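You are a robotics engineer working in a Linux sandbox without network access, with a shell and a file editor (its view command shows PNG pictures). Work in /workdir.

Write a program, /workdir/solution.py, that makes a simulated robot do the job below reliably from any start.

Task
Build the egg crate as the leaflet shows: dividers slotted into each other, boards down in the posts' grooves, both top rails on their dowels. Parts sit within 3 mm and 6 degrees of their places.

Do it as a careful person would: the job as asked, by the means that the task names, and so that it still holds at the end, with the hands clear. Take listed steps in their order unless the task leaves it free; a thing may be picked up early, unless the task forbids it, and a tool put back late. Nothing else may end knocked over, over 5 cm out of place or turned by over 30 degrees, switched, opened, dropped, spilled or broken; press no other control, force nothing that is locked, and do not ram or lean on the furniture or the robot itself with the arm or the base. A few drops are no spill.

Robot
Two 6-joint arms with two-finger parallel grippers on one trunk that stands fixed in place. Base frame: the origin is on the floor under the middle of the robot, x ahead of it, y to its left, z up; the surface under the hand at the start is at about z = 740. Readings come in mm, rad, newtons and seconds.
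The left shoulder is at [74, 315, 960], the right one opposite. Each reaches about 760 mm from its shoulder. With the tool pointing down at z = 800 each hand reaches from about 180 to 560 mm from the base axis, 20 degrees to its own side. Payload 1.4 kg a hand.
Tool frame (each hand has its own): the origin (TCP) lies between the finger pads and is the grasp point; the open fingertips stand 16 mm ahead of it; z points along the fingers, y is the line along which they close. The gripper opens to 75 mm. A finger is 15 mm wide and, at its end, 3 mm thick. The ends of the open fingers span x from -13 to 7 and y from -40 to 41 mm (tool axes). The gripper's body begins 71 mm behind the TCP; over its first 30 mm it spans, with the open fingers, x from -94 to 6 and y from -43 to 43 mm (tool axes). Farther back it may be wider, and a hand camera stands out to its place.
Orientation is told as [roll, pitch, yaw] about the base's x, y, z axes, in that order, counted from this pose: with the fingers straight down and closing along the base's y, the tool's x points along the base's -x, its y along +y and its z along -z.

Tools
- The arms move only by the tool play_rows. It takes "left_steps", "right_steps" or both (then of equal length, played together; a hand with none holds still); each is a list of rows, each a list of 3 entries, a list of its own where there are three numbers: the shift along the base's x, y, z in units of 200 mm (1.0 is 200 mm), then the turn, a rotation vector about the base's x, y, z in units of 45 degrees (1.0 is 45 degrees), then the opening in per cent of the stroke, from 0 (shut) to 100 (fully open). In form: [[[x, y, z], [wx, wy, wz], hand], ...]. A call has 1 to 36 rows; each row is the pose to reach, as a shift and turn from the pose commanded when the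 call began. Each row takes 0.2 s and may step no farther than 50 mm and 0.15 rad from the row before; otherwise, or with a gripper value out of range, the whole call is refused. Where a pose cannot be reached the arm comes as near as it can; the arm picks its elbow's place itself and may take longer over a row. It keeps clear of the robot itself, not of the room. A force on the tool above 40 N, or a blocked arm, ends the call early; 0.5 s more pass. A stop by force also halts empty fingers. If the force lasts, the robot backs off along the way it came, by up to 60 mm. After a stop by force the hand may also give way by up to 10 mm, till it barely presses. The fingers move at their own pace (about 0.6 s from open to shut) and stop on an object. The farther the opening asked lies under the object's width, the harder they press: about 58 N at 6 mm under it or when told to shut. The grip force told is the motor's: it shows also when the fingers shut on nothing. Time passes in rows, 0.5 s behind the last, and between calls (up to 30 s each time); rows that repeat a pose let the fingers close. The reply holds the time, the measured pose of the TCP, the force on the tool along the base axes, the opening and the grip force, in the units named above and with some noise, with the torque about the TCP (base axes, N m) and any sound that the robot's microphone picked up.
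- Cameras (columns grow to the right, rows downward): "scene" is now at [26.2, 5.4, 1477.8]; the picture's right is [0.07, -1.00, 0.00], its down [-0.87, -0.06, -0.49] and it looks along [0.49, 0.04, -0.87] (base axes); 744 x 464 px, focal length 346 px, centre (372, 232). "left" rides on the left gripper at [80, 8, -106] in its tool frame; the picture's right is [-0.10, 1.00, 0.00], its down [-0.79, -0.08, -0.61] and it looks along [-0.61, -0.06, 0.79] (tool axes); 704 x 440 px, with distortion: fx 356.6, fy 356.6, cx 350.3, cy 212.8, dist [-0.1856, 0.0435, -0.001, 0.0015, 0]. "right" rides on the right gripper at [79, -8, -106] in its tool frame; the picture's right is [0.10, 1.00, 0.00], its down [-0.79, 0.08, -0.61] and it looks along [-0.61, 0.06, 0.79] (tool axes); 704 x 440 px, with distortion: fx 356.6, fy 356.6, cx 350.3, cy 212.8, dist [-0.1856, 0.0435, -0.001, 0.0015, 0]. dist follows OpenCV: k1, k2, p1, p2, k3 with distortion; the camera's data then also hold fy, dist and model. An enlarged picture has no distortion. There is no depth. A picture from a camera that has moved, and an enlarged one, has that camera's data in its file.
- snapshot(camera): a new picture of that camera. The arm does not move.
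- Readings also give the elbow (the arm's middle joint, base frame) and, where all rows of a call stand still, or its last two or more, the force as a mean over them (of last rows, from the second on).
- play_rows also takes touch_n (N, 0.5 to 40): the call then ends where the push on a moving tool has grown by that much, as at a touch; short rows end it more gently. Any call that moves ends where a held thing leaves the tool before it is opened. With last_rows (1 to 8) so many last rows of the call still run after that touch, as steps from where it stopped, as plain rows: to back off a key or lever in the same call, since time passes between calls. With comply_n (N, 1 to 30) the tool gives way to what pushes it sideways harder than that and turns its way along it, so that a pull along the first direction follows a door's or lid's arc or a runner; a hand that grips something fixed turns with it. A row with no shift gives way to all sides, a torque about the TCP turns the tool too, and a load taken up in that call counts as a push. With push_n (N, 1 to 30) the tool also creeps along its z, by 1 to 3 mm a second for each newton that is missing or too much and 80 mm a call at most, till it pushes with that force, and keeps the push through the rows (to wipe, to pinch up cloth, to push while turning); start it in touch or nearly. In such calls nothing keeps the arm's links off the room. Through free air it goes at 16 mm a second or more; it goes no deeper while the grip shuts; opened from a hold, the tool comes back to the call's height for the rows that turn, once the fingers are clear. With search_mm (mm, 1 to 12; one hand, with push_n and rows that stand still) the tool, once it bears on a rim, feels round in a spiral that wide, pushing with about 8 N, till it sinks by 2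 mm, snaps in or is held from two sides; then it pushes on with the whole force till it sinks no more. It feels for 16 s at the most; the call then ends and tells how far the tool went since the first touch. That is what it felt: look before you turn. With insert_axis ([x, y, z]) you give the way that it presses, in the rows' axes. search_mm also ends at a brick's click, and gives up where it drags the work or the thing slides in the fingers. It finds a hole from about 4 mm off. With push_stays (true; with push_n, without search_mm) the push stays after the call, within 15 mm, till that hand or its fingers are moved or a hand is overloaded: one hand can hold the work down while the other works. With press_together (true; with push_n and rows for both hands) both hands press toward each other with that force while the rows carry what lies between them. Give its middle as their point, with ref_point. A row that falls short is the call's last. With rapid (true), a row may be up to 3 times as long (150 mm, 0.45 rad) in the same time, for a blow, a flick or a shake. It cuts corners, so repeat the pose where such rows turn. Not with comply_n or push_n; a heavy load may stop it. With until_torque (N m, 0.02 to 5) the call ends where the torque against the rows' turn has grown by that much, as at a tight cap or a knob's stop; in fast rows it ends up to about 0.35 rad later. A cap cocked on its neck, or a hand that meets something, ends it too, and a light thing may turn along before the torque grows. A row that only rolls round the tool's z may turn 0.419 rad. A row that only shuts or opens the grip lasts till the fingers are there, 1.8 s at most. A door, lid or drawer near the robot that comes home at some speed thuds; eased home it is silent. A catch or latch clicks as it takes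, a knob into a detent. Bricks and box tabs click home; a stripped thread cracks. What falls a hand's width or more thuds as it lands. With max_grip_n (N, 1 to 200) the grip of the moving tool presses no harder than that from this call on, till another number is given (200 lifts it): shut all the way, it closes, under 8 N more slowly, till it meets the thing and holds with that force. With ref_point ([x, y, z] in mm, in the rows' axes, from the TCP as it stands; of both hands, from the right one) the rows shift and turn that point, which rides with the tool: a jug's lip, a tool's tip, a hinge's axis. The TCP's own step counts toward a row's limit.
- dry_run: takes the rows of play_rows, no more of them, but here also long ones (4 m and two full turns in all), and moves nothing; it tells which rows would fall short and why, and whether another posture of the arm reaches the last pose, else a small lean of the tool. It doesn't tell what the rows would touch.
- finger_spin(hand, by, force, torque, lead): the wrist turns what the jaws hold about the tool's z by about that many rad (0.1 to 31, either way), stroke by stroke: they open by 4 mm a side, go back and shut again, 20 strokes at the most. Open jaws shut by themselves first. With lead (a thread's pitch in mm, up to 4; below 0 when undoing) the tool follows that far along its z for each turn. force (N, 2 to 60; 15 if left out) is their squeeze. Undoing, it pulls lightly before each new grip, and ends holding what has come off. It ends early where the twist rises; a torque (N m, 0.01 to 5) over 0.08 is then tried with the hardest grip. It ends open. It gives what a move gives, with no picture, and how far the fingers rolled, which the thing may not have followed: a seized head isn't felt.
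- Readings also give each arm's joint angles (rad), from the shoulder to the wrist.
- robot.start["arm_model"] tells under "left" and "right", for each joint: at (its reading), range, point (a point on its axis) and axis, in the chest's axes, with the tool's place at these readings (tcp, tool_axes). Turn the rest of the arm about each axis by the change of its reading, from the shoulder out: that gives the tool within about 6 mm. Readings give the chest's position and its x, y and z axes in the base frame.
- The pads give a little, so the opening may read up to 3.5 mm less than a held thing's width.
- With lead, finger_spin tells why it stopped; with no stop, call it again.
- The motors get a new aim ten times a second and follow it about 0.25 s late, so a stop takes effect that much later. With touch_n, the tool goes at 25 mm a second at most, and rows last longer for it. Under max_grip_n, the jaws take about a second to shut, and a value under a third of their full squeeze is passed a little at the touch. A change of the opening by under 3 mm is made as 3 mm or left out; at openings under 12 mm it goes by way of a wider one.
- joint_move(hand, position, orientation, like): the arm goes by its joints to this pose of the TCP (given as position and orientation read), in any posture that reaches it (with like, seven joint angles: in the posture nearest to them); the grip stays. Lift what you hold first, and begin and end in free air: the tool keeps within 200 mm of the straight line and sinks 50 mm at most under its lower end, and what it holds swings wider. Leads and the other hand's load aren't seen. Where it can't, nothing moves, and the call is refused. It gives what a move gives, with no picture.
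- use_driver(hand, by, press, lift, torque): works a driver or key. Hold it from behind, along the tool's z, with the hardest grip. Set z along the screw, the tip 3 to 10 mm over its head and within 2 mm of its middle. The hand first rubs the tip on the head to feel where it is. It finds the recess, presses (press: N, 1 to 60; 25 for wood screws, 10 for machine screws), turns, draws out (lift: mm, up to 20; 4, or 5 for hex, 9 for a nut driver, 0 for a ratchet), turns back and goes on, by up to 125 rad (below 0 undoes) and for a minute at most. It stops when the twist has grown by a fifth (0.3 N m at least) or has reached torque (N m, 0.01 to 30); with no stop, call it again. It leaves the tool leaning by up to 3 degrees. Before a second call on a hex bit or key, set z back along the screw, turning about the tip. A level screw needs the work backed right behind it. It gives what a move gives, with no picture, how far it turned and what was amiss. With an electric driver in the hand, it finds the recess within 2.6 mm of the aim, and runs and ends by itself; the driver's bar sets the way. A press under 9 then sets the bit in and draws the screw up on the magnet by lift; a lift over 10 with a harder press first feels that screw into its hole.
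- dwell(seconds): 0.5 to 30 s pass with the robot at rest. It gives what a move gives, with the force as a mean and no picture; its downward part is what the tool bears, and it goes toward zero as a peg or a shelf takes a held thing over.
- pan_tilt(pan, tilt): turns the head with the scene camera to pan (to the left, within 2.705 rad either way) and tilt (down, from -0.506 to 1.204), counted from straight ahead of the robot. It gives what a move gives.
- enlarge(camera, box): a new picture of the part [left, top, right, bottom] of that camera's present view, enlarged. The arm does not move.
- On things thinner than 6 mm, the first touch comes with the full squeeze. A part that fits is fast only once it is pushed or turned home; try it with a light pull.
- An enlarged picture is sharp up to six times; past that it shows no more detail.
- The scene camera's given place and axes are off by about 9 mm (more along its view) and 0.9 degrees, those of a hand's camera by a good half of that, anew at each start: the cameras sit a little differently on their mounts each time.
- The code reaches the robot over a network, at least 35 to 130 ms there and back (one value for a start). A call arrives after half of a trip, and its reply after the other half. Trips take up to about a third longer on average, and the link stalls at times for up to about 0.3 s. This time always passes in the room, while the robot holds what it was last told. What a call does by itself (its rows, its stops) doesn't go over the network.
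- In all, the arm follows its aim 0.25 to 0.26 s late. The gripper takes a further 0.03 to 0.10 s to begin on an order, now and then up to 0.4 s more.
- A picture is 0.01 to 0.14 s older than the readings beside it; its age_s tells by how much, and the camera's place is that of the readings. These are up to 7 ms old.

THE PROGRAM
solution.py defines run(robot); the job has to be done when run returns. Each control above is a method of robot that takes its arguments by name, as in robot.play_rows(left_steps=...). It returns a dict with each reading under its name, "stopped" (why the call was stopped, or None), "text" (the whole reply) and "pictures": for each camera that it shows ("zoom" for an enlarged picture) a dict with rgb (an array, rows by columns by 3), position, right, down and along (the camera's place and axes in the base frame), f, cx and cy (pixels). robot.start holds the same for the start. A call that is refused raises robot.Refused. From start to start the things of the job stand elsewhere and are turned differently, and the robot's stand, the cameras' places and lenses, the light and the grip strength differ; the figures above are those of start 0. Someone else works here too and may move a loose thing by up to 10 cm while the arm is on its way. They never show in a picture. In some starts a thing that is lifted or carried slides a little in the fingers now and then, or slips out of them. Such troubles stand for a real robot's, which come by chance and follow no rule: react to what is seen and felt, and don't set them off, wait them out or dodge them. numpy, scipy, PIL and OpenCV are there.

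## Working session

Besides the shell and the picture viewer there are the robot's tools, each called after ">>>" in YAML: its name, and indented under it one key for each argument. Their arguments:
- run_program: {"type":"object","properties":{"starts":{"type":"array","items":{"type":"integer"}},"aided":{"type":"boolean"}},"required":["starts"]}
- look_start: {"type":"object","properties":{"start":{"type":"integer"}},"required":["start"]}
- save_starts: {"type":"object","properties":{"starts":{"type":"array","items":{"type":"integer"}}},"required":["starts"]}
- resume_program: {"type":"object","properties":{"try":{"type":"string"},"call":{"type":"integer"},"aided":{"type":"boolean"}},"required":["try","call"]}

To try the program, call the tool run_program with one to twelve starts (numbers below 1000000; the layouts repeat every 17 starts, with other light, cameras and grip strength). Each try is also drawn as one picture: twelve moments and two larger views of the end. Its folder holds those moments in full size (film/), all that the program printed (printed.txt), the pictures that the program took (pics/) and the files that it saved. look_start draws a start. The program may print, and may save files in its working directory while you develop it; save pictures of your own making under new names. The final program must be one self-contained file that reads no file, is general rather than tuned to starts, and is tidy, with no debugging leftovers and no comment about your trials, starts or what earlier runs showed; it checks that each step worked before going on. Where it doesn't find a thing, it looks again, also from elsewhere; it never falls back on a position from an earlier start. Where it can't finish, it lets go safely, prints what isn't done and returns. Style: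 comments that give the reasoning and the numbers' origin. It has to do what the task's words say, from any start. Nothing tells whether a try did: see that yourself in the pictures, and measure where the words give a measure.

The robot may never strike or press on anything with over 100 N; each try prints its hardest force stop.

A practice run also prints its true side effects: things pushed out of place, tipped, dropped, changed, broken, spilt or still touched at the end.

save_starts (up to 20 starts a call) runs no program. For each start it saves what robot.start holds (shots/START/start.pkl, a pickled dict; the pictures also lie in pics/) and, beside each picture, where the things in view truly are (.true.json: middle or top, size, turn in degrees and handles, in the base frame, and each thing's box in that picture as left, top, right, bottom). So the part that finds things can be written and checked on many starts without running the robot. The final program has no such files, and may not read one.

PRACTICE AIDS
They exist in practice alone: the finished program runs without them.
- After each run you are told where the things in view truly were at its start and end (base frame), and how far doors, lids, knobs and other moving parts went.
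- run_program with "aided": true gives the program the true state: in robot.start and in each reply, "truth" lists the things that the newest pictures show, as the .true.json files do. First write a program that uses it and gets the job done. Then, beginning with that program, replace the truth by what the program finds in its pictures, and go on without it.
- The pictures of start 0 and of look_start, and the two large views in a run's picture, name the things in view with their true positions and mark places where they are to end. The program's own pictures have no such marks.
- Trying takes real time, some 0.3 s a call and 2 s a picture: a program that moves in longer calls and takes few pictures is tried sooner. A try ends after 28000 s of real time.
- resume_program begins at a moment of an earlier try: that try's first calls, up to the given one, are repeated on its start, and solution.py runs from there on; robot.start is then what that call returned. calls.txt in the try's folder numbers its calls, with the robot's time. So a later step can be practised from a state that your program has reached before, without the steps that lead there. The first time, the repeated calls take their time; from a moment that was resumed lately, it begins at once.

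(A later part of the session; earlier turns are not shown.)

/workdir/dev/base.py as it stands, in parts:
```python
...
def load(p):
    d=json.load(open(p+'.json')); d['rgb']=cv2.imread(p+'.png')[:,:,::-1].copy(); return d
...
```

View /workdir/dev/a.png

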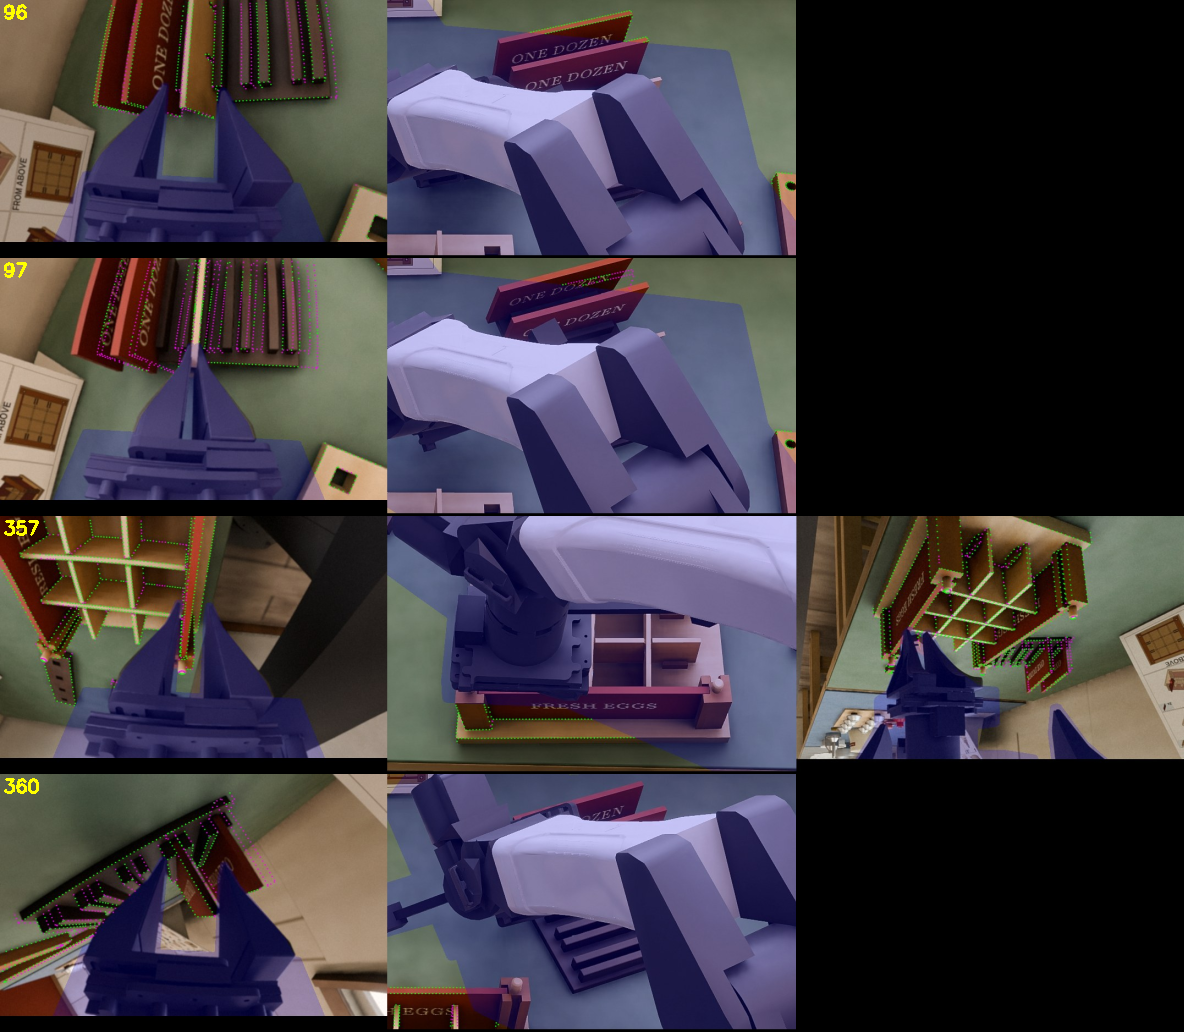

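```bash
cd /workdir; sed -n '1,82p;154,519p' src/60_plan.py
```

```text
# ----------------------------------------------------------------------------
# Planning: grasps, the order of the parts, where the work should lie, and the arms' ways
# ----------------------------------------------------------------------------
NEVER = 1000.0  # the cost of what cannot be done
MARGIN = 7.0  # between each open finger and the part
HANDOVER_COST, HANDOVER_WAY = 8.0, 80.0  # as against a poor hold; the straight way in and out of each hand
HAND_TURNS = np.array([rot(EZ * heading * DEG) @ rot(EX * lean * DEG) @ rot(-EY * tilt * DEG) @ DOWN
                       for heading in range(0, 360, 20) for lean in range(-60, 61, 20) for tilt in range(-20, 61, 20)])


@cache
def grasp_pose(height, depth, heading, tilt):
    """The tool with its lowest corner depth under a height, and the pads' ends about the z axis."""
    back = (TIP - 6) * np.sin(tilt) * np.array([np.cos(heading), np.sin(heading), 0])
    return tool_pose(EZ * (height + TIP * np.cos(tilt) + 7 * abs(np.sin(tilt)) - depth) - back, heading, tilt)


class Grasps:
    """Tool poses in a thing's axes, each with the width gripped, the opening before that, its depth and a cost.

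    hold is square to the faces; take may slant off them to reach farther, and the pads then square the thing up."""

    def __init__(self, *columns):
        self.columns = self.hold, self.take, self.width, self.opening, self.depth, self.cost = columns

    def __getitem__(self, which):
        return Grasps(*(column[which] for column in self.columns))

    def square(self):
        return self[np.abs(self.take - self.hold).max((1, 2)) < 1e-6]


def grasps_at(spots, leans=(0,), skews=(0,), tilts=(-15, -8, 0, 8, 15, 22, 29, 35, 40, 45, 50)):
    """A spot is (frame, height, width, depth, cost): the pads close along the frame's y on what stands there."""
    rows = []
    for (frame, height, width, depth, cost), lean, skew in product(spots, leans, skews):
        # At the height of a thing, a tilted finger is up to 30 mm wide.
        opening = round((width + 30 * abs(np.sin(skew * DEG))) / np.cos(skew * DEG) + 2 * MARGIN)
        rise = abs(np.sin(lean * DEG))
        if skew and opening > STROKE or rise * width > height / 2:
            continue
        # The lean tips the thing over a lower edge, which leaves the low finger no deeper.
        slant = pose(EZ * rise * opening / 2, rot(EZ * skew * DEG) @ rot(EX * lean * DEG))
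        for heading, tilt in product((0, np.pi), tilts):
            hold = grasp_pose(height, depth, heading, tilt * DEG)
            rows.append((frame @ hold, frame @ slant @ hold, width, min(opening, STROKE), depth,
                         cost + (tilt / 40) ** 2 + abs(lean) ** 0.5 + abs(skew) / 10))
    return Grasps(*(np.array(column) for column in zip(*rows)))


def part_grasps(kind, offsets, depth, leans=(0,)):
    """Off the middle, the weight turns a part in the pads, and one end of it is less well guided."""
    return grasps_at([(flat(x, 0, 0, axis), kind.size[2], kind.size[1], depth, (x / 50) ** 2)
                      for x in offsets for axis in ((0, QUARTER) if kind is POST else (0,))], leans)


@cache
def pinches(kind):
    """Every way to get hold of a part, however it lies; those for building are only a few of them."""
    spots = []
    for R in SQUARE_TURNS[SQUARE_TURNS[:, :, 0].sum(1) > 0]:
        length, width, height = np.abs(R.T) @ kind.size
        offsets = np.linspace(-1, 1, 2 * int(length / 50) + 1) * max(length / 2 - 12, 0)
        # On a thin board the fingertips go right down to the table.
        for x, depth in product(offsets if width <= BOARD_HEIGHT else (), (min(height + 0.5, 11), 18)):
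            spots.append((kind.middle @ pose(R=R) @ pose((x, 0, -height / 2)), height, width, depth,
                          (x / 60) ** 2 + (18 - depth) / 8))
    return grasps_at(spots, (0, -7, 7, -14, 14) if kind is RAIL else (0,), (0, -15, 15, -35, 35),
                     (-45, -30, -15, 0, 15, 30, 45, 55))


# The offsets keep the fingers off the slots and the dividers that cross. The ribs let a board lean by 5 degrees.
GRASPS = {LONG: part_grasps(LONG, (-26, 26), 22),
          CROSS: part_grasps(CROSS, (-7, 0, 7), 18, (0, -3, 3)),
          POST: part_grasps(POST, (0,), 26),
          SIDE: part_grasps(SIDE, (-26, 0, 26), 19),
          END: part_grasps(END, (-13, 0, 13), 20, (0, -3, 3)),
          RAIL: part_grasps(RAIL, (-55, -28, 0, 28, 55), 10.5, (0, -7, 7, -14, 14)),
          # The floor is dragged by a pair of clips, a stand by an empty pair of ribs.
          FLOOR: grasps_at([(flat(a * CLIP_X, b * CLIP_Y, 0, axis), CLIP_HEIGHT, width, 7.5, cost)
                            for a, b in SIGNS for axis, width, cost in ((0, 14, 0), (QUARTER, 24, 0.5))])}
GRASPS.update({rack: grasps_at([(flat(x, T[1, 3], 0), 22, kind.size[1] + 17.4, 11, (x / 30) ** 2 + abs(T[1, 3]) / 80)
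        if some.any():
            gaps[some] = clearance(carried(tools[some], gripper_balls(opening)), bodies, table=TABLE - 2)
    return gaps


def apart(balls, others):
    """The smallest gap between two sets of balls."""
    return (cdist(balls[:, :3], others[:, :3]) - balls[:, 3:] - others[:, 3]).min()


def oddness(kind, hold):
    """How unlike the grasps for building a hold is; 8 mm or 12 degrees from the nearest one count as 1."""
    D = inv(hold) @ GRASPS[kind].hold
    turn = np.linalg.norm(rotvec(D[:, :3, :3]), axis=1)
    return ((np.linalg.norm(D[:, :3, 3], axis=1) / 8) ** 2 + (turn / (12 * DEG)) ** 2).min()


def slide_path(start, goal, timing=1.0):
    """Poses from start to goal on the table; the turn comes early for a timing under 1 and late for one over it."""
    turn = wrap(yaw_of(goal) - yaw_of(start))
    return np.array([flat(*(start[:3, 3] + s * (goal - start)[:3, 3]), yaw_of(start) + turn * s ** timing)
                     for s in np.linspace(0, 1, 13)])


def footprint(thing, family):
    """The outlines of a thing and of all that rides on it, in its own axes."""
    return np.vstack([carried(inv(thing.world) @ part.world, outline_balls(part, 20)) for part in family])


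class Move:
    """Which arm takes which part, by which grasp, and where to."""

    def __init__(self, arm, part, grasp, place=None):
        self.arm, self.part, self.grasp, self.place = arm, part, grasp, place


def cheapest_of(options):
    """Of (cost, anything) the one with the lowest cost; None in place of what cannot be done."""
    return min([(NEVER, None), *options], key=lambda option: option[0])


class Planner(Bench):
    def loose(self, kind):
        return [t for t in self.things if t.kind is kind and t.place is None]

    def vacant(self, kind):
        taken = [t.place[:3, 3] for t in self.things if t.kind is kind and t.place is not None]
        return [place for place in kind.places if not any(np.allclose(place[:3, 3], p) for p in taken)]

    def free_arms(self):
        return [arm for arm in self.arms if arm.held is None]

    def tied(self):
        """Until a cross divider ties them, the long ones tip over in their clips at a breath, by 12 degrees."""
        return len(self.vacant(CROSS)) < len(CROSS.places)

    def passages(self, kind):
        """All poses over its place that a part may have to take, that in the place last."""
        lows = (1, -1) if kind is CROSS and not self.tied() else (0,)
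        return np.array([gate.pose for low in lows for gate in gates(kind, low)])[:, None]

    def entered(self, part):
        """The vacant place between whose guides a part stands, if any."""
        for place, (turn, _) in product(self.vacant(part.kind), turns(part.kind, True)):
            off = twist_between(self.floor.world @ place @ turn, part.world)
            if (np.abs(off) < spread((8, 6, ENTRY[part.kind] - 2), 15)).all():
                return place @ turn
        return None

    # -- parts
    def next_move(self, parts):
        """The first move of the cheapest order for these parts of one kind; None if none of them is in reach."""
        kind = parts[0].kind
        grasps, places = GRASPS[kind], self.vacant(kind)
        ghosts = [Frame(place, kind.shape, self.floor) for place in places]
        others = self.obstacles(*parts)

        def costs(tools, rise, own, peers):
            """By arm and grasp for the reach and the room at the last tools; by peer, should it stand there."""
            reach = np.array([reach_cost(arm, tools, rise).max(0) for arm in self.arms])
            gaps = [hand_gaps(tools[-1], grasps.opening, bodies, reach.min(0) < NEVER)
                    for bodies in [others] + [[peer] * (peer is not own) for peer in peers]]
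            return reach + gap_cost(gaps[0]), gap_cost(np.array(gaps[1:]))

        way = self.passages(kind)
        picks = [costs(part.world @ grasps.take[None], 20, part, parts) for part in parts]
        puts = [[costs(ghost.world @ turn @ way @ grasps.hold, 8, ghost, ghosts) for turn, _ in turns(kind)]
                for ghost in ghosts]

        @cache
        def cheapest(waiting, empty):
            options = [(NEVER * len(empty), None)]
            filled = [j for j in range(len(places)) if j not in empty]
            # The middle cross divider goes first: it ties the long ones together with the least leverage.
            for j, i in product(empty[:1] if kind is CROSS else empty, waiting):
                pick = grasps.cost + picks[i][0] + picks[i][1][list(waiting)].max(0)
                rest = cheapest(tuple(k for k in waiting if k != i), tuple(k for k in empty if k != j))[0]
                for (turn, extra), (put, blocked) in zip(turns(kind), puts[j]):
                    total = extra + pick + put + blocked[filled].max(0, initial=0)
                    a, g = np.unravel_index(total.argmin(), total.shape)
                    if total[a, g] < NEVER:
                        options.append((total[a, g] + rest, Move(self.arms[a], parts[i], grasps[g], places[j] @ turn)))
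            return min(options, key=lambda option: option[0])

        return cheapest(tuple(range(len(parts))), tuple(range(len(places))))[1]

    def deliveries(self, arm, part, grasps, lenient=False):
        """The places that come next for a part, and by place and grasp the cost of putting it there."""
        kind = part.kind
        way, places, costs = self.passages(kind), [], []
        for place, (turn, extra) in product(self.vacant(kind)[:1 if kind is CROSS else None], turns(kind)):
            places.append(place @ turn)
            tools = self.floor.world @ place @ turn @ way @ grasps.hold
            cost = extra + reach_cost(arm, tools, 8, (1 if lenient else 3) * DEG).max(0)
            gaps = hand_gaps(tools[-1], grasps.opening, self.obstacles(part), cost < NEVER)
            costs.append(cost + gap_cost(gaps + 4 * lenient))
        return places, np.array(costs)

    def pickings(self, part, count=6):
        """The cheapest few pinches of each free arm for a part as it lies, as (cost, move)."""
        grasps, around, options = pinches(part.kind), self.obstacles(part), []
        tools = part.world @ grasps.take
        # The hand comes from above, and the pads can turn only what lies free under it.
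        grasps, tools = grasps[tools[:, 2, 2] < -0.45], tools[tools[:, 2, 2] < -0.45]
        for arm in self.free_arms():
            cost = grasps.cost + reach_cost(arm, tools, 20) + 3 * (1 + tools[:, 2, 2])
            found = []
            for some in np.array_split(np.argsort(cost)[:(cost < NEVER).sum()], 20):
                # The fingertips may touch what the part lies on.
                gaps = hand_gaps(tools[some] @ pose(-EZ * 4), grasps.opening[some], around)
                for g, gap in zip(some[gaps > 2], gaps[gaps > 2]):
                    held = tools[g] @ inv(grasps.hold[g])
                    rising = carried(np.array([shifted(held, EZ * z) for z in (6, 40, 80)]), outline_balls(part))
                    cost[g] += gap_cost(gap) + 6 * (clearance(rising, around, table=0).min() < 0)
                    found.append((cost[g], Move(arm, part, grasps[g])))
                if len(found) > 10 * count:
                    break
            options += sorted(found, key=lambda option: option[0])[:count]
        return options

    def fetch(self, part):
        """A move for a part that no grasp for building reaches: some pinch, to be followed by a handover if need be."""
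        options = []
        for cost, move in self.pickings(part):
            direct = self.deliveries(move.arm, part, move.grasp[None])[1].min() + oddness(part.kind, move.grasp.hold)
            options.append((cost + min(direct, self.handover(move.arm, part, move.grasp)[0]), move))
        return cheapest_of(options)[1]

    def handover(self, giver, part, grasp):
        """(cost, move) for the other hand to take over a part in the air; the move's place is in the room."""
        taker, grasps, options = giver.partner, GRASPS[part.kind].square(), []
        hold, opening = grasp.hold, grasp.opening
        backs = np.array([pose(-EZ * back) for back in (0, 30, HANDOVER_WAY)])
        mine = np.vstack(carried(hold @ backs, gripper_balls(opening)))
        gaps = np.array([apart(mine, np.vstack(carried(T @ backs, gripper_balls(o))))
                         for T, o in zip(grasps.hold, grasps.opening)])
        # Each hand may be 5 mm off in a posture that no picture has shown yet.
        worth = grasps.cost + gap_cost((gaps - 8) / 2) + self.deliveries(taker, part, grasps)[1].min(0)
        grasps, worth = grasps[worth < NEVER], worth[worth < NEVER]

        def strain(arm, tools):
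            return sum(reach_cost(arm, tools @ back, 0) for back in backs[::2]) + 6 * (1 + tools[..., 2, 2]) ** 2

        poses = np.array([pose((x, y, 925), R) for x in (330, 400, 470) for y in (-70, 0, 70)
                          for R in HAND_TURNS @ hold[:3, :3].T]) @ inv(part.kind.middle)
        # Should the part fall, it had better not be near the table's edge.
        own = strain(giver, poses @ hold) + 5 * np.maximum(1 - on_grid(self.open_table, poses[:, :3, 3]) / 100, 0)
        poses, own = poses[own < NEVER], own[own < NEVER]
        total = own[:, None] + worth + strain(taker, poses[:, None] @ grasps.hold)
        for k, g in zip(*np.unravel_index(np.argsort(total, axis=None)[:150:3], total.shape)):
            hands, limbs = zip(*[(carried(T, gripper_balls(o)), arm_balls(arm.links(arm.solve(T)))) for arm, T, o in (
                (giver, poses[k] @ hold, opening), (taker, poses[k] @ grasps.hold[g], grasps.opening[g]))])
            everything = np.vstack([*hands, carried(poses[k], outline_balls(part))])
            gap = min(clearance(everything, self.obstacles(part), enough=50),
                      apart(limbs[0], np.vstack([hands[1], limbs[1]])), apart(limbs[1], hands[0]))
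            cost = HANDOVER_COST + total[k, g] + gap_cost((gap - 20) / 2)
            options.append((cost, Move(taker, part, grasps[g], poses[k])))
        return cheapest_of(options)

    def build_cost(self, floors):
        """What the rest of the job would cost in reach with the floor at each of these poses."""
        # The fingers need about 30 mm between the crate and the trunk.
        nearest = carried(floors, outline_balls(self.floor, 1e3))[..., 0].min(1)
        total, level = gap_cost(nearest - self.trunk.shape.boxes[0, 1, 0] - 30), pose(EZ * FLOOR_TOP)
        built = [Frame(level, FLOOR.shape)]
        for kind in LEAFLET:
            grasps, parts, places = GRASPS[kind].square(), self.loose(kind), self.vacant(kind)
            # A place that neither arm reaches is bad enough to rule a pose out if there is any other.
            table = np.full((len(parts), len(places), len(floors)), NEVER / 10)
            for arm in self.arms:
                picks = np.reshape([reach_cost(arm, t.world @ grasps.hold, 20) for t in parts], (-1, len(grasps.hold)))
                # A part that is out of reach will be brought nearer on its side, or handed over from the other.
                for pick, part in zip(picks, parts):
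                    if pick.min() >= NEVER and part.world[1, 3] * arm.side > 0:
                        pick[:] = 0
                picks = np.minimum(picks, 3 * HANDOVER_COST)
                for (j, place), (turn, extra) in product(enumerate(places), turns(kind)):
                    tools = place @ turn @ grasps.hold
                    cost = extra + grasps.cost + gap_cost(hand_gaps(level @ tools, grasps.opening, built))
                    some = np.flatnonzero(cost < NEVER)
                    put = cost[some] + reach_cost(arm, floors[:, None] @ tools[some], ENTRY[kind] + 10)
                    table[:, j] = np.minimum(table[:, j], (picks[:, None, some] + put).min(2, initial=NEVER))
            total = total + np.min([sum((table[i, j] for j, i in enumerate(order)), np.zeros(len(floors)))
                                    for order in permutations(range(len(parts)), len(places))], 0)
            built += [Frame(level @ place, kind.shape) for place in kind.places]
        return total

    # -- sliding the floor or a stand
    def fixed_round(self, thing):
        """All but the parts that lie on the table, which can be lifted out of the way."""
        return [t for t in self.strangers(thing) if t.parent is not None or t.kind not in LEAFLET]

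    def room_for(self, thing, poses):
        """The gap that a thing at each pose leaves to the table's edge and to all that is fixed."""
        balls = carried(poses, footprint(thing, self.family(thing)))
        base = balls[:, balls[0, :, 2] < TABLE + 2, :3]
        return np.minimum(clearance(balls, self.fixed_round(thing), table=0, enough=50),
                          on_grid(self.open_table, base).min(1) + 5)

    def handle(self, thing, path):
        """The arm and the grasp that can follow the longest start of a path, and how many poses that is."""
        grasps, options = GRASPS[thing.kind], []
        tools = path[:, None] @ grasps.hold
        riders = [t for t in self.family(thing) if t is not thing]
        own = grasps.cost + gap_cost(hand_gaps(tools[0], grasps.opening, riders))
        around = self.fixed_round(thing) + [self.trunk, self.wall]
        for arm in self.free_arms():
            cost = np.maximum.accumulate(reach_cost(arm, tools, 12) + own)
            for k in range(0, len(path), 2):
                cost[k:] += gap_cost(hand_gaps(tools[k], grasps.opening, around, cost[k] < NEVER) - 5) / 3
            count = (cost < NEVER / 3).sum(0)
            best = (cost[count - 1, np.arange(len(count))] - 1.5 * count + NEVER * (count == 0)).argmin()
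            options.append((count[best], -cost[count[best] - 1, best], arm, best))
        count, _, arm, grasp = max(options, key=lambda option: option[:2])
        return arm, grasps[grasp], count

    def best_slide(self, thing, goals, worth):
        """The free path, if any, to the goal that is best by worth(goals), by its room and by the way's length."""
        start = thing.world
        goals = np.concatenate([[start], goals])
        room = self.room_for(thing, goals)
        least = min(12, room[0] - 3)
        goals, room = goals[room > least], room[room > least]
        way = (np.linalg.norm((goals - start)[:, :2, 3], axis=1) / 150
               + np.abs(wrap(np.arctan2(goals[:, 1, 0], goals[:, 0, 0]) - yaw_of(start))) / (60 * DEG))
        cost = worth(goals) + 3 * np.maximum(1 - room / 45, 0) ** 2 + way + 2 * (way > 1e-6)
        for k in np.argsort(cost)[:300]:
            if cost[k] >= NEVER:
                break
            if k == 0:
                return goals[:1]
            for timing in (1, 2.5, 0.4):
                path = slide_path(start, goals[k], timing)
                if self.room_for(thing, path).min() > least and self.handle(thing, path)[2] > 4:
                    return path
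        return None

    def floor_slide(self):
        """Both arms have to reach all round the crate, which they do only between them and near the robot."""
        yaw = yaw_of(self.floor.world)
        goals = np.array([flat(x, y, FLOOR_TOP, yaw + wrap(a * DEG - yaw, np.pi)) for x in range(300, 521, 20)
                          for y in range(-80, 141, 20) for a in range(-105, 16, 15)])
        return self.best_slide(self.floor, goals, self.build_cost)

    def stand_slide(self, stand):
        grasps = [(inv(stand.world) @ t.world @ GRASPS[t.kind].hold, GRASPS[t.kind].cost)
                  for t in self.family(stand) if t is not stand]
        arm = self.left if stand.world[1, 3] > 0 else self.right
        goals = np.array([shifted(stand.world @ flat(0, 0, 0, a * DEG), (x, y, 0)) for x in range(-200, 1, 20)
                          for y in range(-120, 121, 20) for a in (-30, -15, 0, 15, 30)])
        return self.best_slide(stand, goals, lambda poses: sum(
            (reach_cost(arm, poses[:, None] @ tools, 30) + 4 * cost).min(1) for tools, cost in grasps))

    def in_the_way(self, thing, path):
        swept = carried(path, footprint(thing, self.family(thing)))
        return [t for t in self.strangers(thing) if t.parent is None and t.kind in LEAFLET
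                and clearance(swept, [t], table=0).min() < 18]

    def lay_aside(self, part, pickings, swept=()):
        """Of (cost, move) the best one, with a place on the table that is clear of the swept frames."""
        around = self.obstacles(part)
        spots = np.array([flat(x, y, TABLE, a * DEG) for x in range(200, 541, 20) for y in range(-600, 601, 30)
                          for a in range(0, 360, 15)]) @ part.lying()
        balls = carried(spots, outline_balls(part, 30))
        edge = on_grid(self.open_table, balls[..., :3]).min(1)
        spots, balls, edge = spots[edge > 20], balls[edge > 20], edge[edge > 20]
        room = clearance(balls, around + list(swept), table=0, enough=70)
        # Out to the side it is in no one's way later; under the trunk it could not be lifted again.
        worth = 3 * (1 - room / 70) ** 2 + 3 * (1 - np.minimum(edge / 90, 1)) - np.abs(spots[:, 1, 3]) / 500
        worth += np.linalg.norm((spots - part.world)[:, :2, 3], axis=1) / 400
        worth += 20 * (room < 25) + NEVER * ((room < 8) | (balls[..., 0].min(1) < self.trunk.shape.boxes[0, 1, 0] + 15))
        options = []
        for cost, move in pickings:
            tools = spots @ move.grasp.hold
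            total = cost + worth + reach_cost(move.arm, tools, 40)
            for k in np.argsort(total)[:60:4]:
                gap = clearance(carried(tools[k], gripper_balls(move.grasp.opening)), around, table=0)
                options.append((total[k] + gap_cost(gap - 8), Move(move.arm, part, move.grasp, spots[k])))
        cost, move = cheapest_of(options)
        if cost > NEVER / 2:
            raise Halt(f"there is no room to lay the {part.name} aside")
        return move

    # -- the arms' ways
    def body_balls(self, arm, q):
        frames = arm.links(q)
        hand = [gripper_balls(round(arm.width))]
        if arm.held:
            hand.append(carried(arm.held.local, outline_balls(arm.held)))
        return np.concatenate([carried(frames[6], np.vstack(hand)), arm_balls(frames)], -2)

    def gaps(self, arm, path):
        """The clearance of an arm, with what it holds, from everything else at each set of joint angles."""
        balls = self.body_balls(arm, path)
        other = self.body_balls(arm.partner, arm.partner.q)
        return np.minimum(clearance(balls, self.obstacles(arm.hand)), [apart(b, other) for b in balls])

    def ladder(self, arm, q, level):
        """The lack of room, and the joint angles, on the way up to a level; under the trunk it first steps out."""
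        T, options = arm.links(q)[-1], []
        for out in (0, 30):
            rungs = np.vstack([q] + [drawn_in(arm.solve(shifted(T, (out, 0, z))))
                                     for z in np.arange(level - T[2, 3], 5, -20)[::-1]])
            gaps = self.gaps(arm, rungs)
            options.append((3 * (min(gaps[0], 8) - 2 - gaps.min()), rungs))
            if options[0][0] <= 0 or T[0, 3] > 280:
                break
        return min(options, key=lambda option: option[0])

    def route(self, arm, goal):
        """The lack of room, and three legs of joint angles: up, over everything as low as will do, and down."""
        options = []
        # A part that has fallen may stick up anywhere.
        for level in range(940 if self.missing else 780, 1061, 20):
            lacks, (up, down) = zip(*(self.ladder(arm, q, level) for q in (arm.q, goal)))
            over = np.linspace(up[-1], down[-1], int(np.abs(down[-1] - up[-1]).max() / (3 * DEG)) + 3)
            options.append((max(25 - self.gaps(arm, over).min(), *lacks), [up[1:], over[1:], down[::-1][1:]]))
            if options[-1][0] <= 0:
                break
        short, legs = min(options, key=lambda option: option[0])
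        return short, [leg for leg in legs if len(leg)]

    def best_view(self, arm, tools, liking):
        """(cost, joint angles) for the best of these tool poses to take a picture from."""
        q = arm.solve(tools)
        gaps = clearance(self.body_balls(arm, q), self.obstacles(arm.hand))
        cost = reach_cost(arm, tools, 0) + gap_cost(gaps - 15) - liking
        return cost.min(), q[cost.argmin()]

    def lookout(self, arm):
        """Joint angles at which the idle hand's camera sees the crate from the side, out of the other's way.

        The fingers leave only the top of its picture clear, which looks nearly along the tool."""
        azimuths, distances = np.array(list(product((90, 100, 110, 120), (290, 330)))).T
        tools = [tool_pose(apply(flat(*self.floor.world[:3, 3], away), (distance, 0, 250)), away + np.pi, 46 * DEG)
                 for away, distance in zip(arm.side * azimuths * DEG, distances)]
        return self.best_view(arm, np.array(tools), azimuths / 100 + distances / 200)[1]

    def overlook(self, spot, seen_along):
        """An arm and its joint angles for a picture of a spot, from another side than the pictures so far."""
        tools = np.array([tool_pose(spot, heading * DEG, tilt * DEG) @ pose(-EZ * 190 / np.cos(tilt * DEG))
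                          for heading in range(0, 360, 30) for tilt in (0, 15, 30, 45)])
        novelty = 4 * np.minimum(cdist(tools[:, :3, 2], seen_along).min(1), 0.7) - 4 * (1 + tools[:, 2, 2])
        cost, q, arm = min(((*self.best_view(arm, tools, novelty), arm) for arm in self.free_arms()),
                           key=lambda option: option[0])
        return arm, q
```

```bash
cd /workdir; cat src/50_bench.py
```

```text
# ----------------------------------------------------------------------------
# What is where: the arms, the cameras and the things, kept up to date from pictures
# ----------------------------------------------------------------------------
class Changed(Halt):
    """The pictures don't show a thing where it was."""

    def __init__(self, thing=None):
        super().__init__(f"the {thing.name} is not where it was" if thing else "things have moved")
        self.thing = thing


def corners(thing, margin=0.0):
    boxes = thing.shape.boxes
    return apply(thing.world, box_points(boxes[:, 0].min(0) - margin, boxes[:, 1].max(0) + margin, 1e3))


def outline_balls(thing, step=10):
    """Points on the edges of a thing's box, in its own axes, as balls of no size."""
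    boxes = thing.shape.boxes
    return np.pad(box_points(boxes[:, 0].min(0), boxes[:, 1].max(0), step), ((0, 0), (0, 1)))


class Bench:
    def __init__(self, robot):
        self.robot, self.rng = robot, np.random.default_rng(0)
        self.left, self.right = self.arms = Arm(robot, "left"), Arm(robot, "right")
        self.left.partner, self.right.partner = self.right, self.left
        self.things, self.missing, self.marks = [], [], []
        self.floor = self.head = self.open_table = None
        self.wide = {arm.name: View(robot.start["pictures"][arm.name], arm.camera) for arm in self.arms}
        # The plate that carries the arms may overhang the table.
        self.trunk = Frame(np.eye(4), Shape().solid((-300, -520, 800), (175, 520, 865)))
        # A wall runs along the table's left end; an arm may hide that end in this first picture.
        picture = robot.start["pictures"]["scene"]
        self.wall = Frame(pose(EY * max(Survey(View(picture, Frame(given_pose(picture)))).left_end(), 590)),
                          Shape().solid((-300, 0, 0), (1000, 300, 2000)))

    def family(self, thing):
        return [t for t in self.things if t.rides_on(thing)]

    def strangers(self, *frames):
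        return [t for t in self.things if not any(t.rides_on(frame) for frame in frames)]

    def obstacles(self, *frames):
        return self.strangers(*frames) + [self.trunk, self.wall]

    # -- pictures
    def view(self, arm=None, points=None):
        """A picture from a hand or the head, enlarged on the points if there are any, the arms masked."""
        name, camera = (arm.name, arm.camera) if arm else ("scene", self.head)
        if points is None:
            picture = self.robot.snapshot(camera=name)["pictures"][name]
        else:
            size, uv = self.wide[name].size, self.wide[name].project(points)
            half = np.clip((np.ptp(uv, axis=0) / size).max(), 1 / 6, 0.98) * size / 2
            centre = np.clip((uv.min(0) + uv.max(0)) / 2, half + 1, size - half - 1)
            box = np.r_[centre - half, centre + half].round(1).tolist()
            picture = self.robot.enlarge(camera=name, box=box)["pictures"]["zoom"]
        view = View(picture, camera)
        self.mask(view)
        return view

    def close_up(self, thing):
        return self.view(None, np.vstack([corners(t, 15) for t in self.family(thing)]))

    def mask(self, view):
        view.cover(np.zeros_like(view.blind))
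        for arm in self.arms:
            frames, own = arm.links(arm.q), view.camera is arm.camera
            lumps = [apply(frames[6], finger_corners(arm.width, side, rows))
                     for side in (-1, 1) for rows in ([0, 1], [1, 2], [2, 3, 4, 5])]
            lumps += [apply(frames[link], points) for link, points in (COVERS[:1] if own else COVERS)]
            margin = 1.2 if own else 2 + np.sqrt(np.trace(arm.hand_doubt()[:3, :3]))
            for lump in lumps:
                local = apply(inv(view.camera.world), lump)
                local = local[local[:, 2] > 20]
                if len(local) > 2:
                    hull = cv2.convexHull(view.pixels(local).round().astype(np.int32))
                    cv2.fillConvexPoly(view.blind, hull, 1)
                    cv2.polylines(view.blind, [hull], True, 1, int(2 * margin * view.f[0] / local[:, 2].mean()) + 1)

    def look(self, views, *wanted):
        """Fits the hands and the things to the views. The wanted things have to show, each near where it was."""
        shown = [t for t in self.things if any(view.faces(corners(t, 20)) for view in views)]
        screens = shown + [self.trunk]
        arms = [arm for arm in self.arms if arm.held or any(view.camera is arm.camera for view in views)]
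        free = {arm.hand: arm.hand_doubt() for arm in arms}
        for thing in shown:
            if thing in wanted or thing.parent is self.floor and self.floor in wanted:
                free[thing] = thing.doubt + thing.wander
            elif thing.parent is None:
                free[thing] = thing.doubt + thing.wander / (1 if any(t.rides_on(thing) for t in wanted) else 25)
        before = {frame: frame.local for frame in free}
        means = {**before, **{t: t.place for t in shown if t in free and t.place is not None}}
        widened = dict.fromkeys(free, 1)
        standing = [t for t in shown if not any(t.rides_on(arm.hand) for arm in arms)]
        for arm in arms:
            hunt([view for view in views if view.camera is arm.camera], standing, screens, arm.hand, free[arm.hand],
                 self.rng)
        self.marks, doubts = fit(views, shown, screens, free, (3, 1.5, 1), means)
        # What fits badly or is restless is sought farther afield, and stays there if it fits better.
        # A big miss is never put down to a hand: it is far more likely that a thing has moved.
        for widen in (1, 12):
            found = False
            for frame in sorted((f for f in free if widen == 1 or f in shown), key=lambda f: f.parent is not None):
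                count, share = support(self.marks, frame)
                if count > 15 and (share < (0.72 if widen == 1 else 0.6 if frame in wanted else 0.45)
                                   or widen == 1 and frame in shown and frame.restless):
                    loose = (free[frame] + (doubt(2, 0.5) if frame not in shown else frame.wander)) * widen
                    if self.seek(views, shown, screens, frame, loose):
                        found, widened[frame] = True, 4 * widen
                        means[frame] = frame.local
            if found:
                self.marks, doubts = fit(views, shown, screens, {f: C * widened[f] for f, C in free.items()},
                                         (2, 1), means)
        missing = [t for t in wanted if not self.shows(t)]
        if missing or any(len(m.uv) > 60 and support([m])[1] < 0.35 for m in self.marks if m.view is views[0]):
            for frame in free:
                frame.local = before[frame]
            raise Changed(*missing[:1])
        for arm in arms:
            arm.learn(doubts[arm.hand])
        for thing in shown:
            if thing in free and thing.place is None:
                thing.doubt = doubts[thing]

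    def seek(self, views, shown, screens, frame, loose):
        """Tries a frame all over its covariance; tells whether it has found a clearly better pose."""
        start = frame.local
        own = [view for view in views if view.camera.rides_on(frame)]
        bodies = [t for t in shown if t.rides_on(frame) != bool(own)]
        views = own or views
        old = merit(fit(views, bodies, screens, {frame: loose}, (1,))[0], frame)
        frame.local = start
        hunt(views, bodies, screens, frame, loose, self.rng, tries=800)
        marks, _ = fit(views, bodies, screens, {frame: loose}, (2, 1))
        if merit(marks, frame) > old + 3 + 0.03 * support(marks, frame)[0]:
            return True
        frame.local = start
        return False

    def shows(self, thing):
        count, share = support(self.marks, thing)
        return count >= 15 and share > 0.45

    # -- the first look round
    def find_kit(self):
        """Finds the floor, the racks with their parts and the rails, and the head camera's true place."""
        for pan, tilt in ((0, 0.98), (0.12, 0.9), (-0.12, 1.06)):
            self.robot.pan_tilt(pan=pan, tilt=tilt)
            self.robot.dwell(seconds=0.5)
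            picture = self.robot.snapshot(camera="scene")["pictures"]["scene"]
            self.head, self.things = Frame(given_pose(picture)), []
            wide = self.wide["scene"] = View(picture, self.head)
            self.mask(wide)
            survey, found = Survey(wide), []
            for kind in [FLOOR, *RACKS, RAIL, RAIL]:
                thing = Thing(kind, flat(0, 0, FLOOR_TOP if kind is FLOOR else TABLE))
                family = [thing] + [Thing(stocked, local, thing) for stocked, local in kind.stock]
                for part in family[1:]:
                    # A post has little play in its block; a board can slide and lean in its ribs.
                    part.doubt = doubt((0.5, 0.5, 0.1), (0.5, 0.5, 2)) if part.kind is POST else doubt(
                        (2, 0.4, 0.1), (2, 0.1, 0.3))
                    part.wander = part.doubt / 2
                found.append(search(survey, thing, family, self.things, self.rng))
                self.things += family
            if all(found):
                break
        else:
            raise Halt("the kit could not be found")
        self.floor = self.things[0]
        tops = [t for t in self.things if t.parent is None]
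        views = [self.close_up(top) for top in tops[:4]]
        # The known sizes and the level table give the camera's height and lean.
        free = {self.head: doubt(10, 1), **{t: sliding(30, 5) for t in tops}}
        fit([wide], self.things, self.things, free, (2, 1))
        fit([wide] + views, self.things, self.things, free, (4, 2, 1))
        # The block looks the same either way round, but its posts' grooves don't.
        block, *posts = self.family(tops[3])
        block.local = max((block.local, block.local @ flat(0, 0, 0, np.pi)),
                          key=lambda local: sum(self.evidence(block, views, local, post) for post in posts))
        self.marks, _ = fit([wide] + views, self.things, self.things, free, (1.5, 1))
        survey = Survey(wide)
        self.open_table, self.wall.local = survey.open_table(self.things), pose(EY * max(survey.left_end(), 590))

    def evidence(self, frame, views, local, part):
        """How many more of a part's edge points show than chance would give, were a frame at this pose."""
        start, frame.local = frame.local, local
        marks = [m for m in (Marks(view, [part], self.things, pitch=3) for view in views) if len(m.uv)]
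        for m in marks:
            m.search(3)
        count, share = support(marks)
        frame.local = start
        return count * (share - 0.55)

    def turn_to_fit(self, part, views, upright=False):
        """Colour doesn't tell which way grooves and slots face; the edges do. What has neither is taken as upright."""
        start, ways = part.local, part.kind.alike()
        if upright or part.kind in (SIDE, END, RAIL):
            top = max((part.world @ turn)[2, 2] for turn in ways)
            ways = [turn for turn in ways if (part.world @ turn)[2, 2] > top - 1e-6]
        # In its socket a post shows only one groove, and chance may then favour a wrong turn by a dozen points.
        trust = 12 if upright else 3
        part.local = start @ max(ways, key=lambda turn: self.evidence(part, views, start @ turn, part)
                                 + trust * np.allclose(turn, np.eye(4)))
        # Its covariances count in its own axes.
        carry = carrying(inv(part.local) @ start)
        part.doubt, part.wander = carry @ part.doubt @ carry.T, carry @ part.wander @ carry.T

    def find_fingers(self, arm, views):
        """The camera sits some millimetres off its given place on the hand; the fingers' outline tells where."""
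        fingers = Frame(np.eye(4), fingers_shape(arm.width), arm.hand)
        loose, given = doubt((4, 4, 7), 0.1), arm.camera.local
        for view in views:
            view.cover(np.zeros_like(view.blind))
        hunt(views, [fingers], [], arm.camera, loose, self.rng)
        marks, _ = fit(views, [fingers], [], {arm.camera: loose}, (3, 1.5, 1), {arm.camera: given})
        for view in views:
            self.mask(view)
        return support(marks)[1]

    # -- looking round again
    def lose(self, part):
        part.attach(None)
        part.place, part.fallen = None, True
        self.things.remove(part)
        self.missing.append(part)

    def confirm(self, thing):
        with suppress(Changed):
            self.look([self.close_up(thing)], thing)
            return True
        return False

    def take_stock(self, suspect):
        """Finds again what has been moved on the table. Parts that don't show, and a suspect one, go missing."""
        survey = Survey(self.view())
        for top in [t for t in self.things if t.parent is None]:
            family, before = self.family(top), top.local
            if not self.confirm(top):
                top.doubt = sliding(3, 1.5, before)
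                if not (search(survey, top, family, self.strangers(top), self.rng) and self.confirm(top)):
                    top.local = before
                    if top.kind in LEAFLET:
                        self.lose(top)
                    continue
                suspect = None if suspect in family else suspect
            for part in (t for t in family if t.kind in LEAFLET):
                count, share = support(self.marks, part)
                if part is suspect or count > 30 and share < 0.3:
                    self.lose(part)

    def clues(self, view, kind):
        return Clues(view, kind, self.things, [self.trunk], self.open_table)

    def adopt(self, part):
        """Takes a fallen part, as found, back among the things; it rides on what it lies on."""
        self.missing.remove(part)
        self.things.append(part)
        part.restless = False
        part.doubt, part.wander = doubt(2, 2, part.kind.middle), doubt(0.7, 0.7, part.kind.middle)
        if part.over_table()[3] < 3.5:
            part.rest_on_table()
        elif part.over_table()[0] > 4:
            middle = (part.world @ part.kind.middle)[:3, 3]
            for top in (t for t in self.things if t.kind not in LEAFLET):
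                if (np.abs(apply(inv(top.world), middle)) < top.shape.boxes[0, 1])[:2].all():
                    part.attach(top)
```

```bash
cd /workdir; cp -r src dev/bak/src_027; grep -n "def clearance" -A22 src/*.py | cut -d- -f3- | head -30; cat dev/drop.py; cat dev/ed.py; cat src/37_fallen.py
```

```text
src/40_kinematics.py:115:def clearance(balls, bodies, table=TABLE, enough=30.0):
    """The smallest gap between each set of balls and the table or the bodies' boxes."""
    row = balls.reshape(-1, 4)
    gap = np.minimum(row[:, 2] - row[:, 3] - table, enough)
    for body in bodies:
        T, boxes = body.world, body.shape.boxes
        lo, hi = boxes[:, 0].min(0), boxes[:, 1].max(0)
        local = (row[:, :3] - T[:3, 3]) @ T[:3, :3]
        near = np.flatnonzero((np.maximum(lo - local, local - hi).max(1) < row[:, 3] + enough))
        for lo, hi in boxes if len(near) else []:
            beyond = np.maximum(lo - local[near], local[near] - hi)
            distance = np.linalg.norm(np.maximum(beyond, 0), axis=1) + np.minimum(beyond.max(1), 0)
            gap[near] = np.minimum(gap[near], distance - row[near, 3])
    return gap.reshape(balls.shape[:-1]).min(-1)


def finger_corners(opening, side, rows):
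    return np.array([(x, side * (opening / 2 + y), z) for z, far, thick in FINGER[rows]
                     for x in (far, 7) for y in (0, thick)])


def fingers_shape(opening):
    """The fingertips' outline as the hand's own camera sees it: the near outer edge and the pad's far edge."""
# ---- development only: opens the fingers on the way, to practise the recovery
DROP_CHANCE = 0.15
_route,_travel,_dropped=Planner.route,Job.travel,[]
def _travel_drop(self,arm,goal,**k):
    rng=_S.setdefault('rng',np.random.default_rng(int(abs(self.robot.start['left_position'][0])*1000)))
    part=arm.held
    if part is None or part in _dropped or _sys._getframe(1).f_code.co_name not in('insert','put_down'): return _travel(self,arm,goal,**k)
    _dropped.append(part)
    if rng.random()>DROP_CHANCE: return _travel(self,arm,goal,**k)
    path=np.vstack([arm.q]+self.route(arm,drawn_in(goal))[1]); P=chain(arm.shoulder,path)[-1][:,:3,3]
    way=np.r_[0,np.cumsum(np.linalg.norm(np.diff(P,axis=0),axis=1))]; n=max(2,np.searchsorted(way,way[-1]*rng.random()**1.5))
    arm.follow(path[1:n+1]); _log('INDUCED DROP',part.name,_f(part.world[:3,3]))
    arm.held=None; arm.open_to(arm.width+16); arm.play([arm.q]*2); arm.held=part; arm.open_to(0); arm.play([arm.q]*3)
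    raise Halt('induced drop did not fall')
Job.travel=_travel_drop
def sub(p,*pairs):
    p='/workdir/'+p; s=open(p).read()
    for a,b in zip(pairs[::2],pairs[1::2]):
        assert s.count(a)==1,(p,a,s.count(a))
        s=s.replace(a,b)
    open(p,'w').write(s)
def between(p,a,b,new):
    """replace from the start of a up to (not including) b"""
    p='/workdir/'+p; s=open(p).read()
    assert s.count(a)==1,(p,a,s.count(a))
    i=s.index(a); j=s.index(b,i+1) if b else len(s)
    open(p,'w').write(s[:i]+new+s[j:])
# ----------------------------------------------------------------------------
# Finding a part that has fallen: it may lie any way round, on or between the other things
# ----------------------------------------------------------------------------
def first_hits(view, pixels, bodies):
    """How far along the view each pixel meets a body or else the table, which body (or -1), and where."""
    T = view.camera.world
    rays = view.rays(pixels) @ T[:3, :3].T
    depth, owner = (TABLE - T[2, 3]) / np.minimum(rays[:, 2], -1e-3), np.full(len(rays), -1)
    for i, body in enumerate(bodies):
        back = inv(body.world)
        start, scale = apply(back, T[:3, 3]), 1 / (back[:3, :3] @ rays.T + 1e-9)
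        for box in body.shape.boxes:
            t = (box - start)[:, :, None] * scale
            enter, leave = np.minimum(*t).max(0), np.maximum(*t).min(0)
            hit = (enter < leave) & (enter > 0) & (enter < depth)
            depth[hit], owner[hit] = enter[hit], i
    return depth, owner, T[:3, 3] + rays * depth[:, None]


def height_chart(bodies):
    """The height of the highest thing over each cell of the table."""
    chart = np.full((len(GRID_X), len(GRID_Y)), TABLE, np.float32)
    boxes = [apply(body.world, box_points(*box, 1e3)) for body in bodies for box in body.shape.boxes]
    for points in sorted(boxes, key=lambda points: points[:, 2].max()):
        cells = ((points[:, 1::-1] - (GRID_Y[0], GRID_X[0])) / CELL).round().astype(np.int32)
        cv2.fillConvexPoly(chart, cv2.convexHull(cells), float(points[:, 2].max()))
    return chart


@cache
def box_faces(kind):
    """Points on a part's main box, about its middle, with their normals and their shares of the broadest face."""
    rows = []
    for axis, side in product(range(3), (-1, 1)):
        ticks = [midpoints(extent, min(int(extent / 14) + 1, 8)) for extent in kind.size]
        ticks[axis] = [side * kind.size[axis] / 2]
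        points = list(product(*ticks))
        rows += [(*p, *side * np.eye(3)[axis], kind.size.min() / kind.size[axis] / len(points)) for p in points]
    return np.array(rows, np.float32)


class Clues:
    """What a view shows beyond the known things: a part's colour in place of another, and unexplained edges."""

    def __init__(self, view, kind, known, screens, open_table):
        self.view, self.kind = view, kind
        pixels = np.stack(np.meshgrid(*(np.arange(0, n, 2.0) for n in view.size)), -1)
        hits = first_hits(view, pixels, known + screens)
        depth, owner, spots = (hit.reshape(*pixels.shape[:2], -1).squeeze() for hit in hits)
        clear = view.inside(pixels, 0)
        table = clear & (owner < 0) & (on_grid(open_table, spots) > 10)
        shares, _ = colour_shares(view, pixels[table if table.any() else clear])
        shares = {name: share[::2, ::2] for name, share in shares.items()}
        self.gain = (shares[kind.colour] - shares["table"]) * table
        for i, thing in enumerate(known):
            self.gain += (shares[kind.colour] - shares[thing.kind.colour or "dark"]) * (owner == i)
        self.depth = np.where(clear, depth, 0)
        explained = np.zeros_like(view.blind)
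        u, v = Marks(view, known, known + screens, pitch=2).uv.round().astype(int).T
        explained[v, u] = 1
        foreign = cv2.resize(((owner < 0) & ~table | (owner >= len(known))).astype(np.uint8), view.size)
        self.distances = edge_distances(view, view.blind | foreign | cv2.dilate(explained, np.ones((5, 5))))
        outline = Shape().block(-kind.size / 2, kind.size / 2).samples
        self.outline = outline[outline[:, 13] % int(kind.size.max() / 14) == 0].astype(np.float32)

    def score(self, poses, blur):
        """For poses of the main box's middle; about 1 each for a whole face of its colour and for all its edges."""
        to_camera = (inv(self.view.camera.world) @ poses).astype(np.float32)
        R, t = to_camera[:, :3, :3].transpose(0, 2, 1), to_camera[:, None, :3, 3]
        sight = unit(-t @ to_camera[:, :3, :3])[:, 0]

        def shown(points):
            local = points @ R + t
            uv = self.view.pixels(local)
            u, v = np.moveaxis(np.clip(uv, 0, self.view.size - 2).round().astype(int), -1, 0)
            inside = np.abs(uv - np.stack([u, v], -1)).max(-1) < 1
            return uv, u, v, inside & (local[..., 2] < self.depth[v // 2, u // 2] + 8)

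        faces = box_faces(self.kind)
        _, u, v, seen = shown(faces[:, :3])
        colour = (self.gain[v // 2, u // 2] * seen * np.maximum(sight @ faces[:, 3:6].T, 0)) @ faces[:, 6]
        uv, u, v, seen = shown(self.outline[:, :3])
        seen &= np.maximum(sight @ self.outline[:, 6:9].T, sight @ self.outline[:, 9:12].T) > 0
        along = self.view.pixels((self.outline[:, :3] + self.outline[:, 3:6]) @ R + t) - uv
        way = np.round(np.arctan2(-along[..., 0], along[..., 1]) * 8 / np.pi).astype(int) % 8
        width = np.maximum(blur * self.view.f[0] / np.abs(t[..., 2]), 1.2)
        near = 1 / (1 + (self.distances[way, v, u] / width) ** 2)
        return colour + 2 * ((near - 0.25) * seen).mean(1)


def locate(kind, clues, chart, open_table, last, reach, rng, count=40000):
    """The pose that explains the clues best, and its score. last is where the part was, reach how far it may have got.

    Tumbled poses are let down on the chart of heights; the best of them then climb in ever smaller steps."""
    middle, hull = last @ kind.middle, box_faces(kind)[:, :3]
    broad = SQUARE_TURNS[np.abs(SQUARE_TURNS[:, 2, kind.size.argmin()]).argmax()]
    tilts = rng.normal(size=(count, 3)) * (1, 1, 0) * rng.choice((0.01, 0.15, 0.4, 1.0), (count, 1))
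    turn = Rotation.from_rotvec(tilts) * Rotation.from_rotvec(np.outer(rng.uniform(0, 2 * np.pi, count), EZ))
    poses = np.tile(middle, (count, 1, 1))
    poses[:, :3, :3] = turn.as_matrix() @ broad
    poses[:, :2, 3] += rng.normal(size=(count, 2)) * reach

    def lowest(poses):
        """How far each pose is above the things under it, and above the table."""
        points = hull @ poses[:, :3, :3].transpose(0, 2, 1) + poses[:, None, :3, 3]
        return (points[..., 2] - on_grid(chart, points)).min(1), points[..., 2].min(1) - TABLE

    def stirred(poses, step):
        out = poses.copy()
        size = step * rng.uniform(0.2, 1.3, (len(poses), 1)) * (rng.random((len(poses), 6)) < 0.6)
        twists = rng.normal(size=(len(poses), 6)) * size
        # A turn about each axis moves the farthest corner by about a step.
        out[:, :3, :3] = poses[:, :3, :3] @ Rotation.from_rotvec(
            twists[:, 3:] * 2 / np.maximum(np.roll(kind.size, 1), np.roll(kind.size, 2))).as_matrix()
        out[:, :3, 3] += np.einsum("nij,nj->ni", poses[:, :3, :3], twists[:, :3])
        return out

    def worth(poses, blur):
        batches = np.array_split(poses, len(poses) // 4000 + 1)
        scores = np.concatenate([sum(clue.score(batch, blur) for clue in clues) for batch in batches])
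        over, above = lowest(poses)
        away = np.linalg.norm((poses - middle)[:, :2, 3], axis=1)
        unlikely = (on_grid(open_table, poses[:, :3, 3]) < 10) + 0.1 * np.log1p((away / reach) ** 2)
        return scores - unlikely - 0.02 * (np.maximum(over - 6, 0) + 3 * np.maximum(-above - 1, 0))

    # Some have dropped straight down, and some have slipped in between the things.
    poses[:count // 8] = stirred(np.tile(middle, (count // 8, 1, 1)), 10)
    over, above = lowest(poses)
    poses[:, 2, 3] -= over + (above - over) * np.clip(rng.uniform(-2, 1.5, count), 0, 1)
    poses[0] = middle
    for blur, seeds in zip((8, 8, 6, 5, 4, 3, 2, 1.5, 1, 0.7), (300, 300, 200, 120, 80, 50, 30, 20, 12, 8)):
        poses = poses[np.argsort(-worth(poses, blur))[:seeds]]
        for _ in range(3):
            family = np.concatenate([poses, stirred(np.tile(poses, (3000 // seeds, 1, 1)), 1.5 * blur)])
            scores = worth(family, blur).reshape(-1, seeds)
            poses = family[scores.argmax(0) * seeds + np.arange(seeds)]
    scores = scores.max(0)
    return poses[scores.argmax()] @ inv(kind.middle), scores.max()
```

```bash
cd /workdir; python3 - <<'E'
import numpy as np,glob,pickle
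np.set_printoptions(precision=2,suppress=True,linewidth=220)
A=np.vstack([np.loadtxt(d+'/pulses.txt') for d in glob.glob('runs/02[57]_start*') if d[-2:] not in('57','58')])
ch,st,mv=A[:,10:16],A[:,16:22],A[:,22:28]
for lo,hi in((-.7,-.3),(-.3,0),(0,.3),(.3,.5),(.5,.7),(.7,.9)):
    out=[]
    for j in range(6):
        k=(np.abs(ch[:,j])>.1)&(st[:,j]>=lo)&(st[:,j]<hi)
        e=(mv[k,j]-ch[k,j])*np.sign(ch[k,j])
        out.append('%4d %5.2f %4.2f'%(k.sum(),np.median(e) if k.any() else 0,(e>.3).mean() if k.any() else 0))
    print(lo,hi,' | '.join(out))
s=pickle.load(open(glob.glob('shots/*/start.pkl')[0],'rb')); print([k for k in s])
E
```

```text
-0.7 -0.3    3 -0.00 0.00 |  197 -0.12 0.10 |   43 -0.12 0.07 |  305 -0.04 0.09 |   70 -0.03 0.00 |   27 -0.10 0.04
-0.3 0  194  0.00 0.02 | 1897 -0.04 0.10 |  336 -0.06 0.12 |  885 -0.01 0.11 |  734  0.00 0.01 | 1161 -0.00 0.01
0 0.3  440  0.02 0.03 | 1654  0.06 0.17 |  487 -0.01 0.20 | 1114  0.01 0.13 |  938  0.02 0.02 | 1452  0.02 0.02
0.3 0.5   45  0.09 0.07 |  130  0.19 0.28 |  152  0.06 0.28 |  295  0.03 0.16 |   79  0.08 0.08 |  129  0.09 0.08
0.5 0.7    1  0.24 0.00 |    8 -0.11 0.25 |   66  0.05 0.32 |  121  0.09 0.21 |    7  0.12 0.14 |    3  0.27 0.33
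0.7 0.9    0  0.00 0.00 |    3 -0.13 0.33 |   27  0.12 0.26 |   67 -0.13 0.27 |    2  0.19 0.50 |    0  0.00 0.00
['stopped', 'text', 'clock', 'left_position', 'left_orientation', 'left_ft_force', 'left_wrist_torque', 'left_gripper_width', 'left_finger_force', 'left_joint angles', 'left_elbow', 'right_position', 'right_orientation', 'right_ft_force', 'right_wrist_torque', 'right_gripper_width', 'right_finger_force', 'right_joint angles', 'right_elbow', 'chest position', 'chest axes', 'head pan, tilt', 'pictures', 'arm_model']
```

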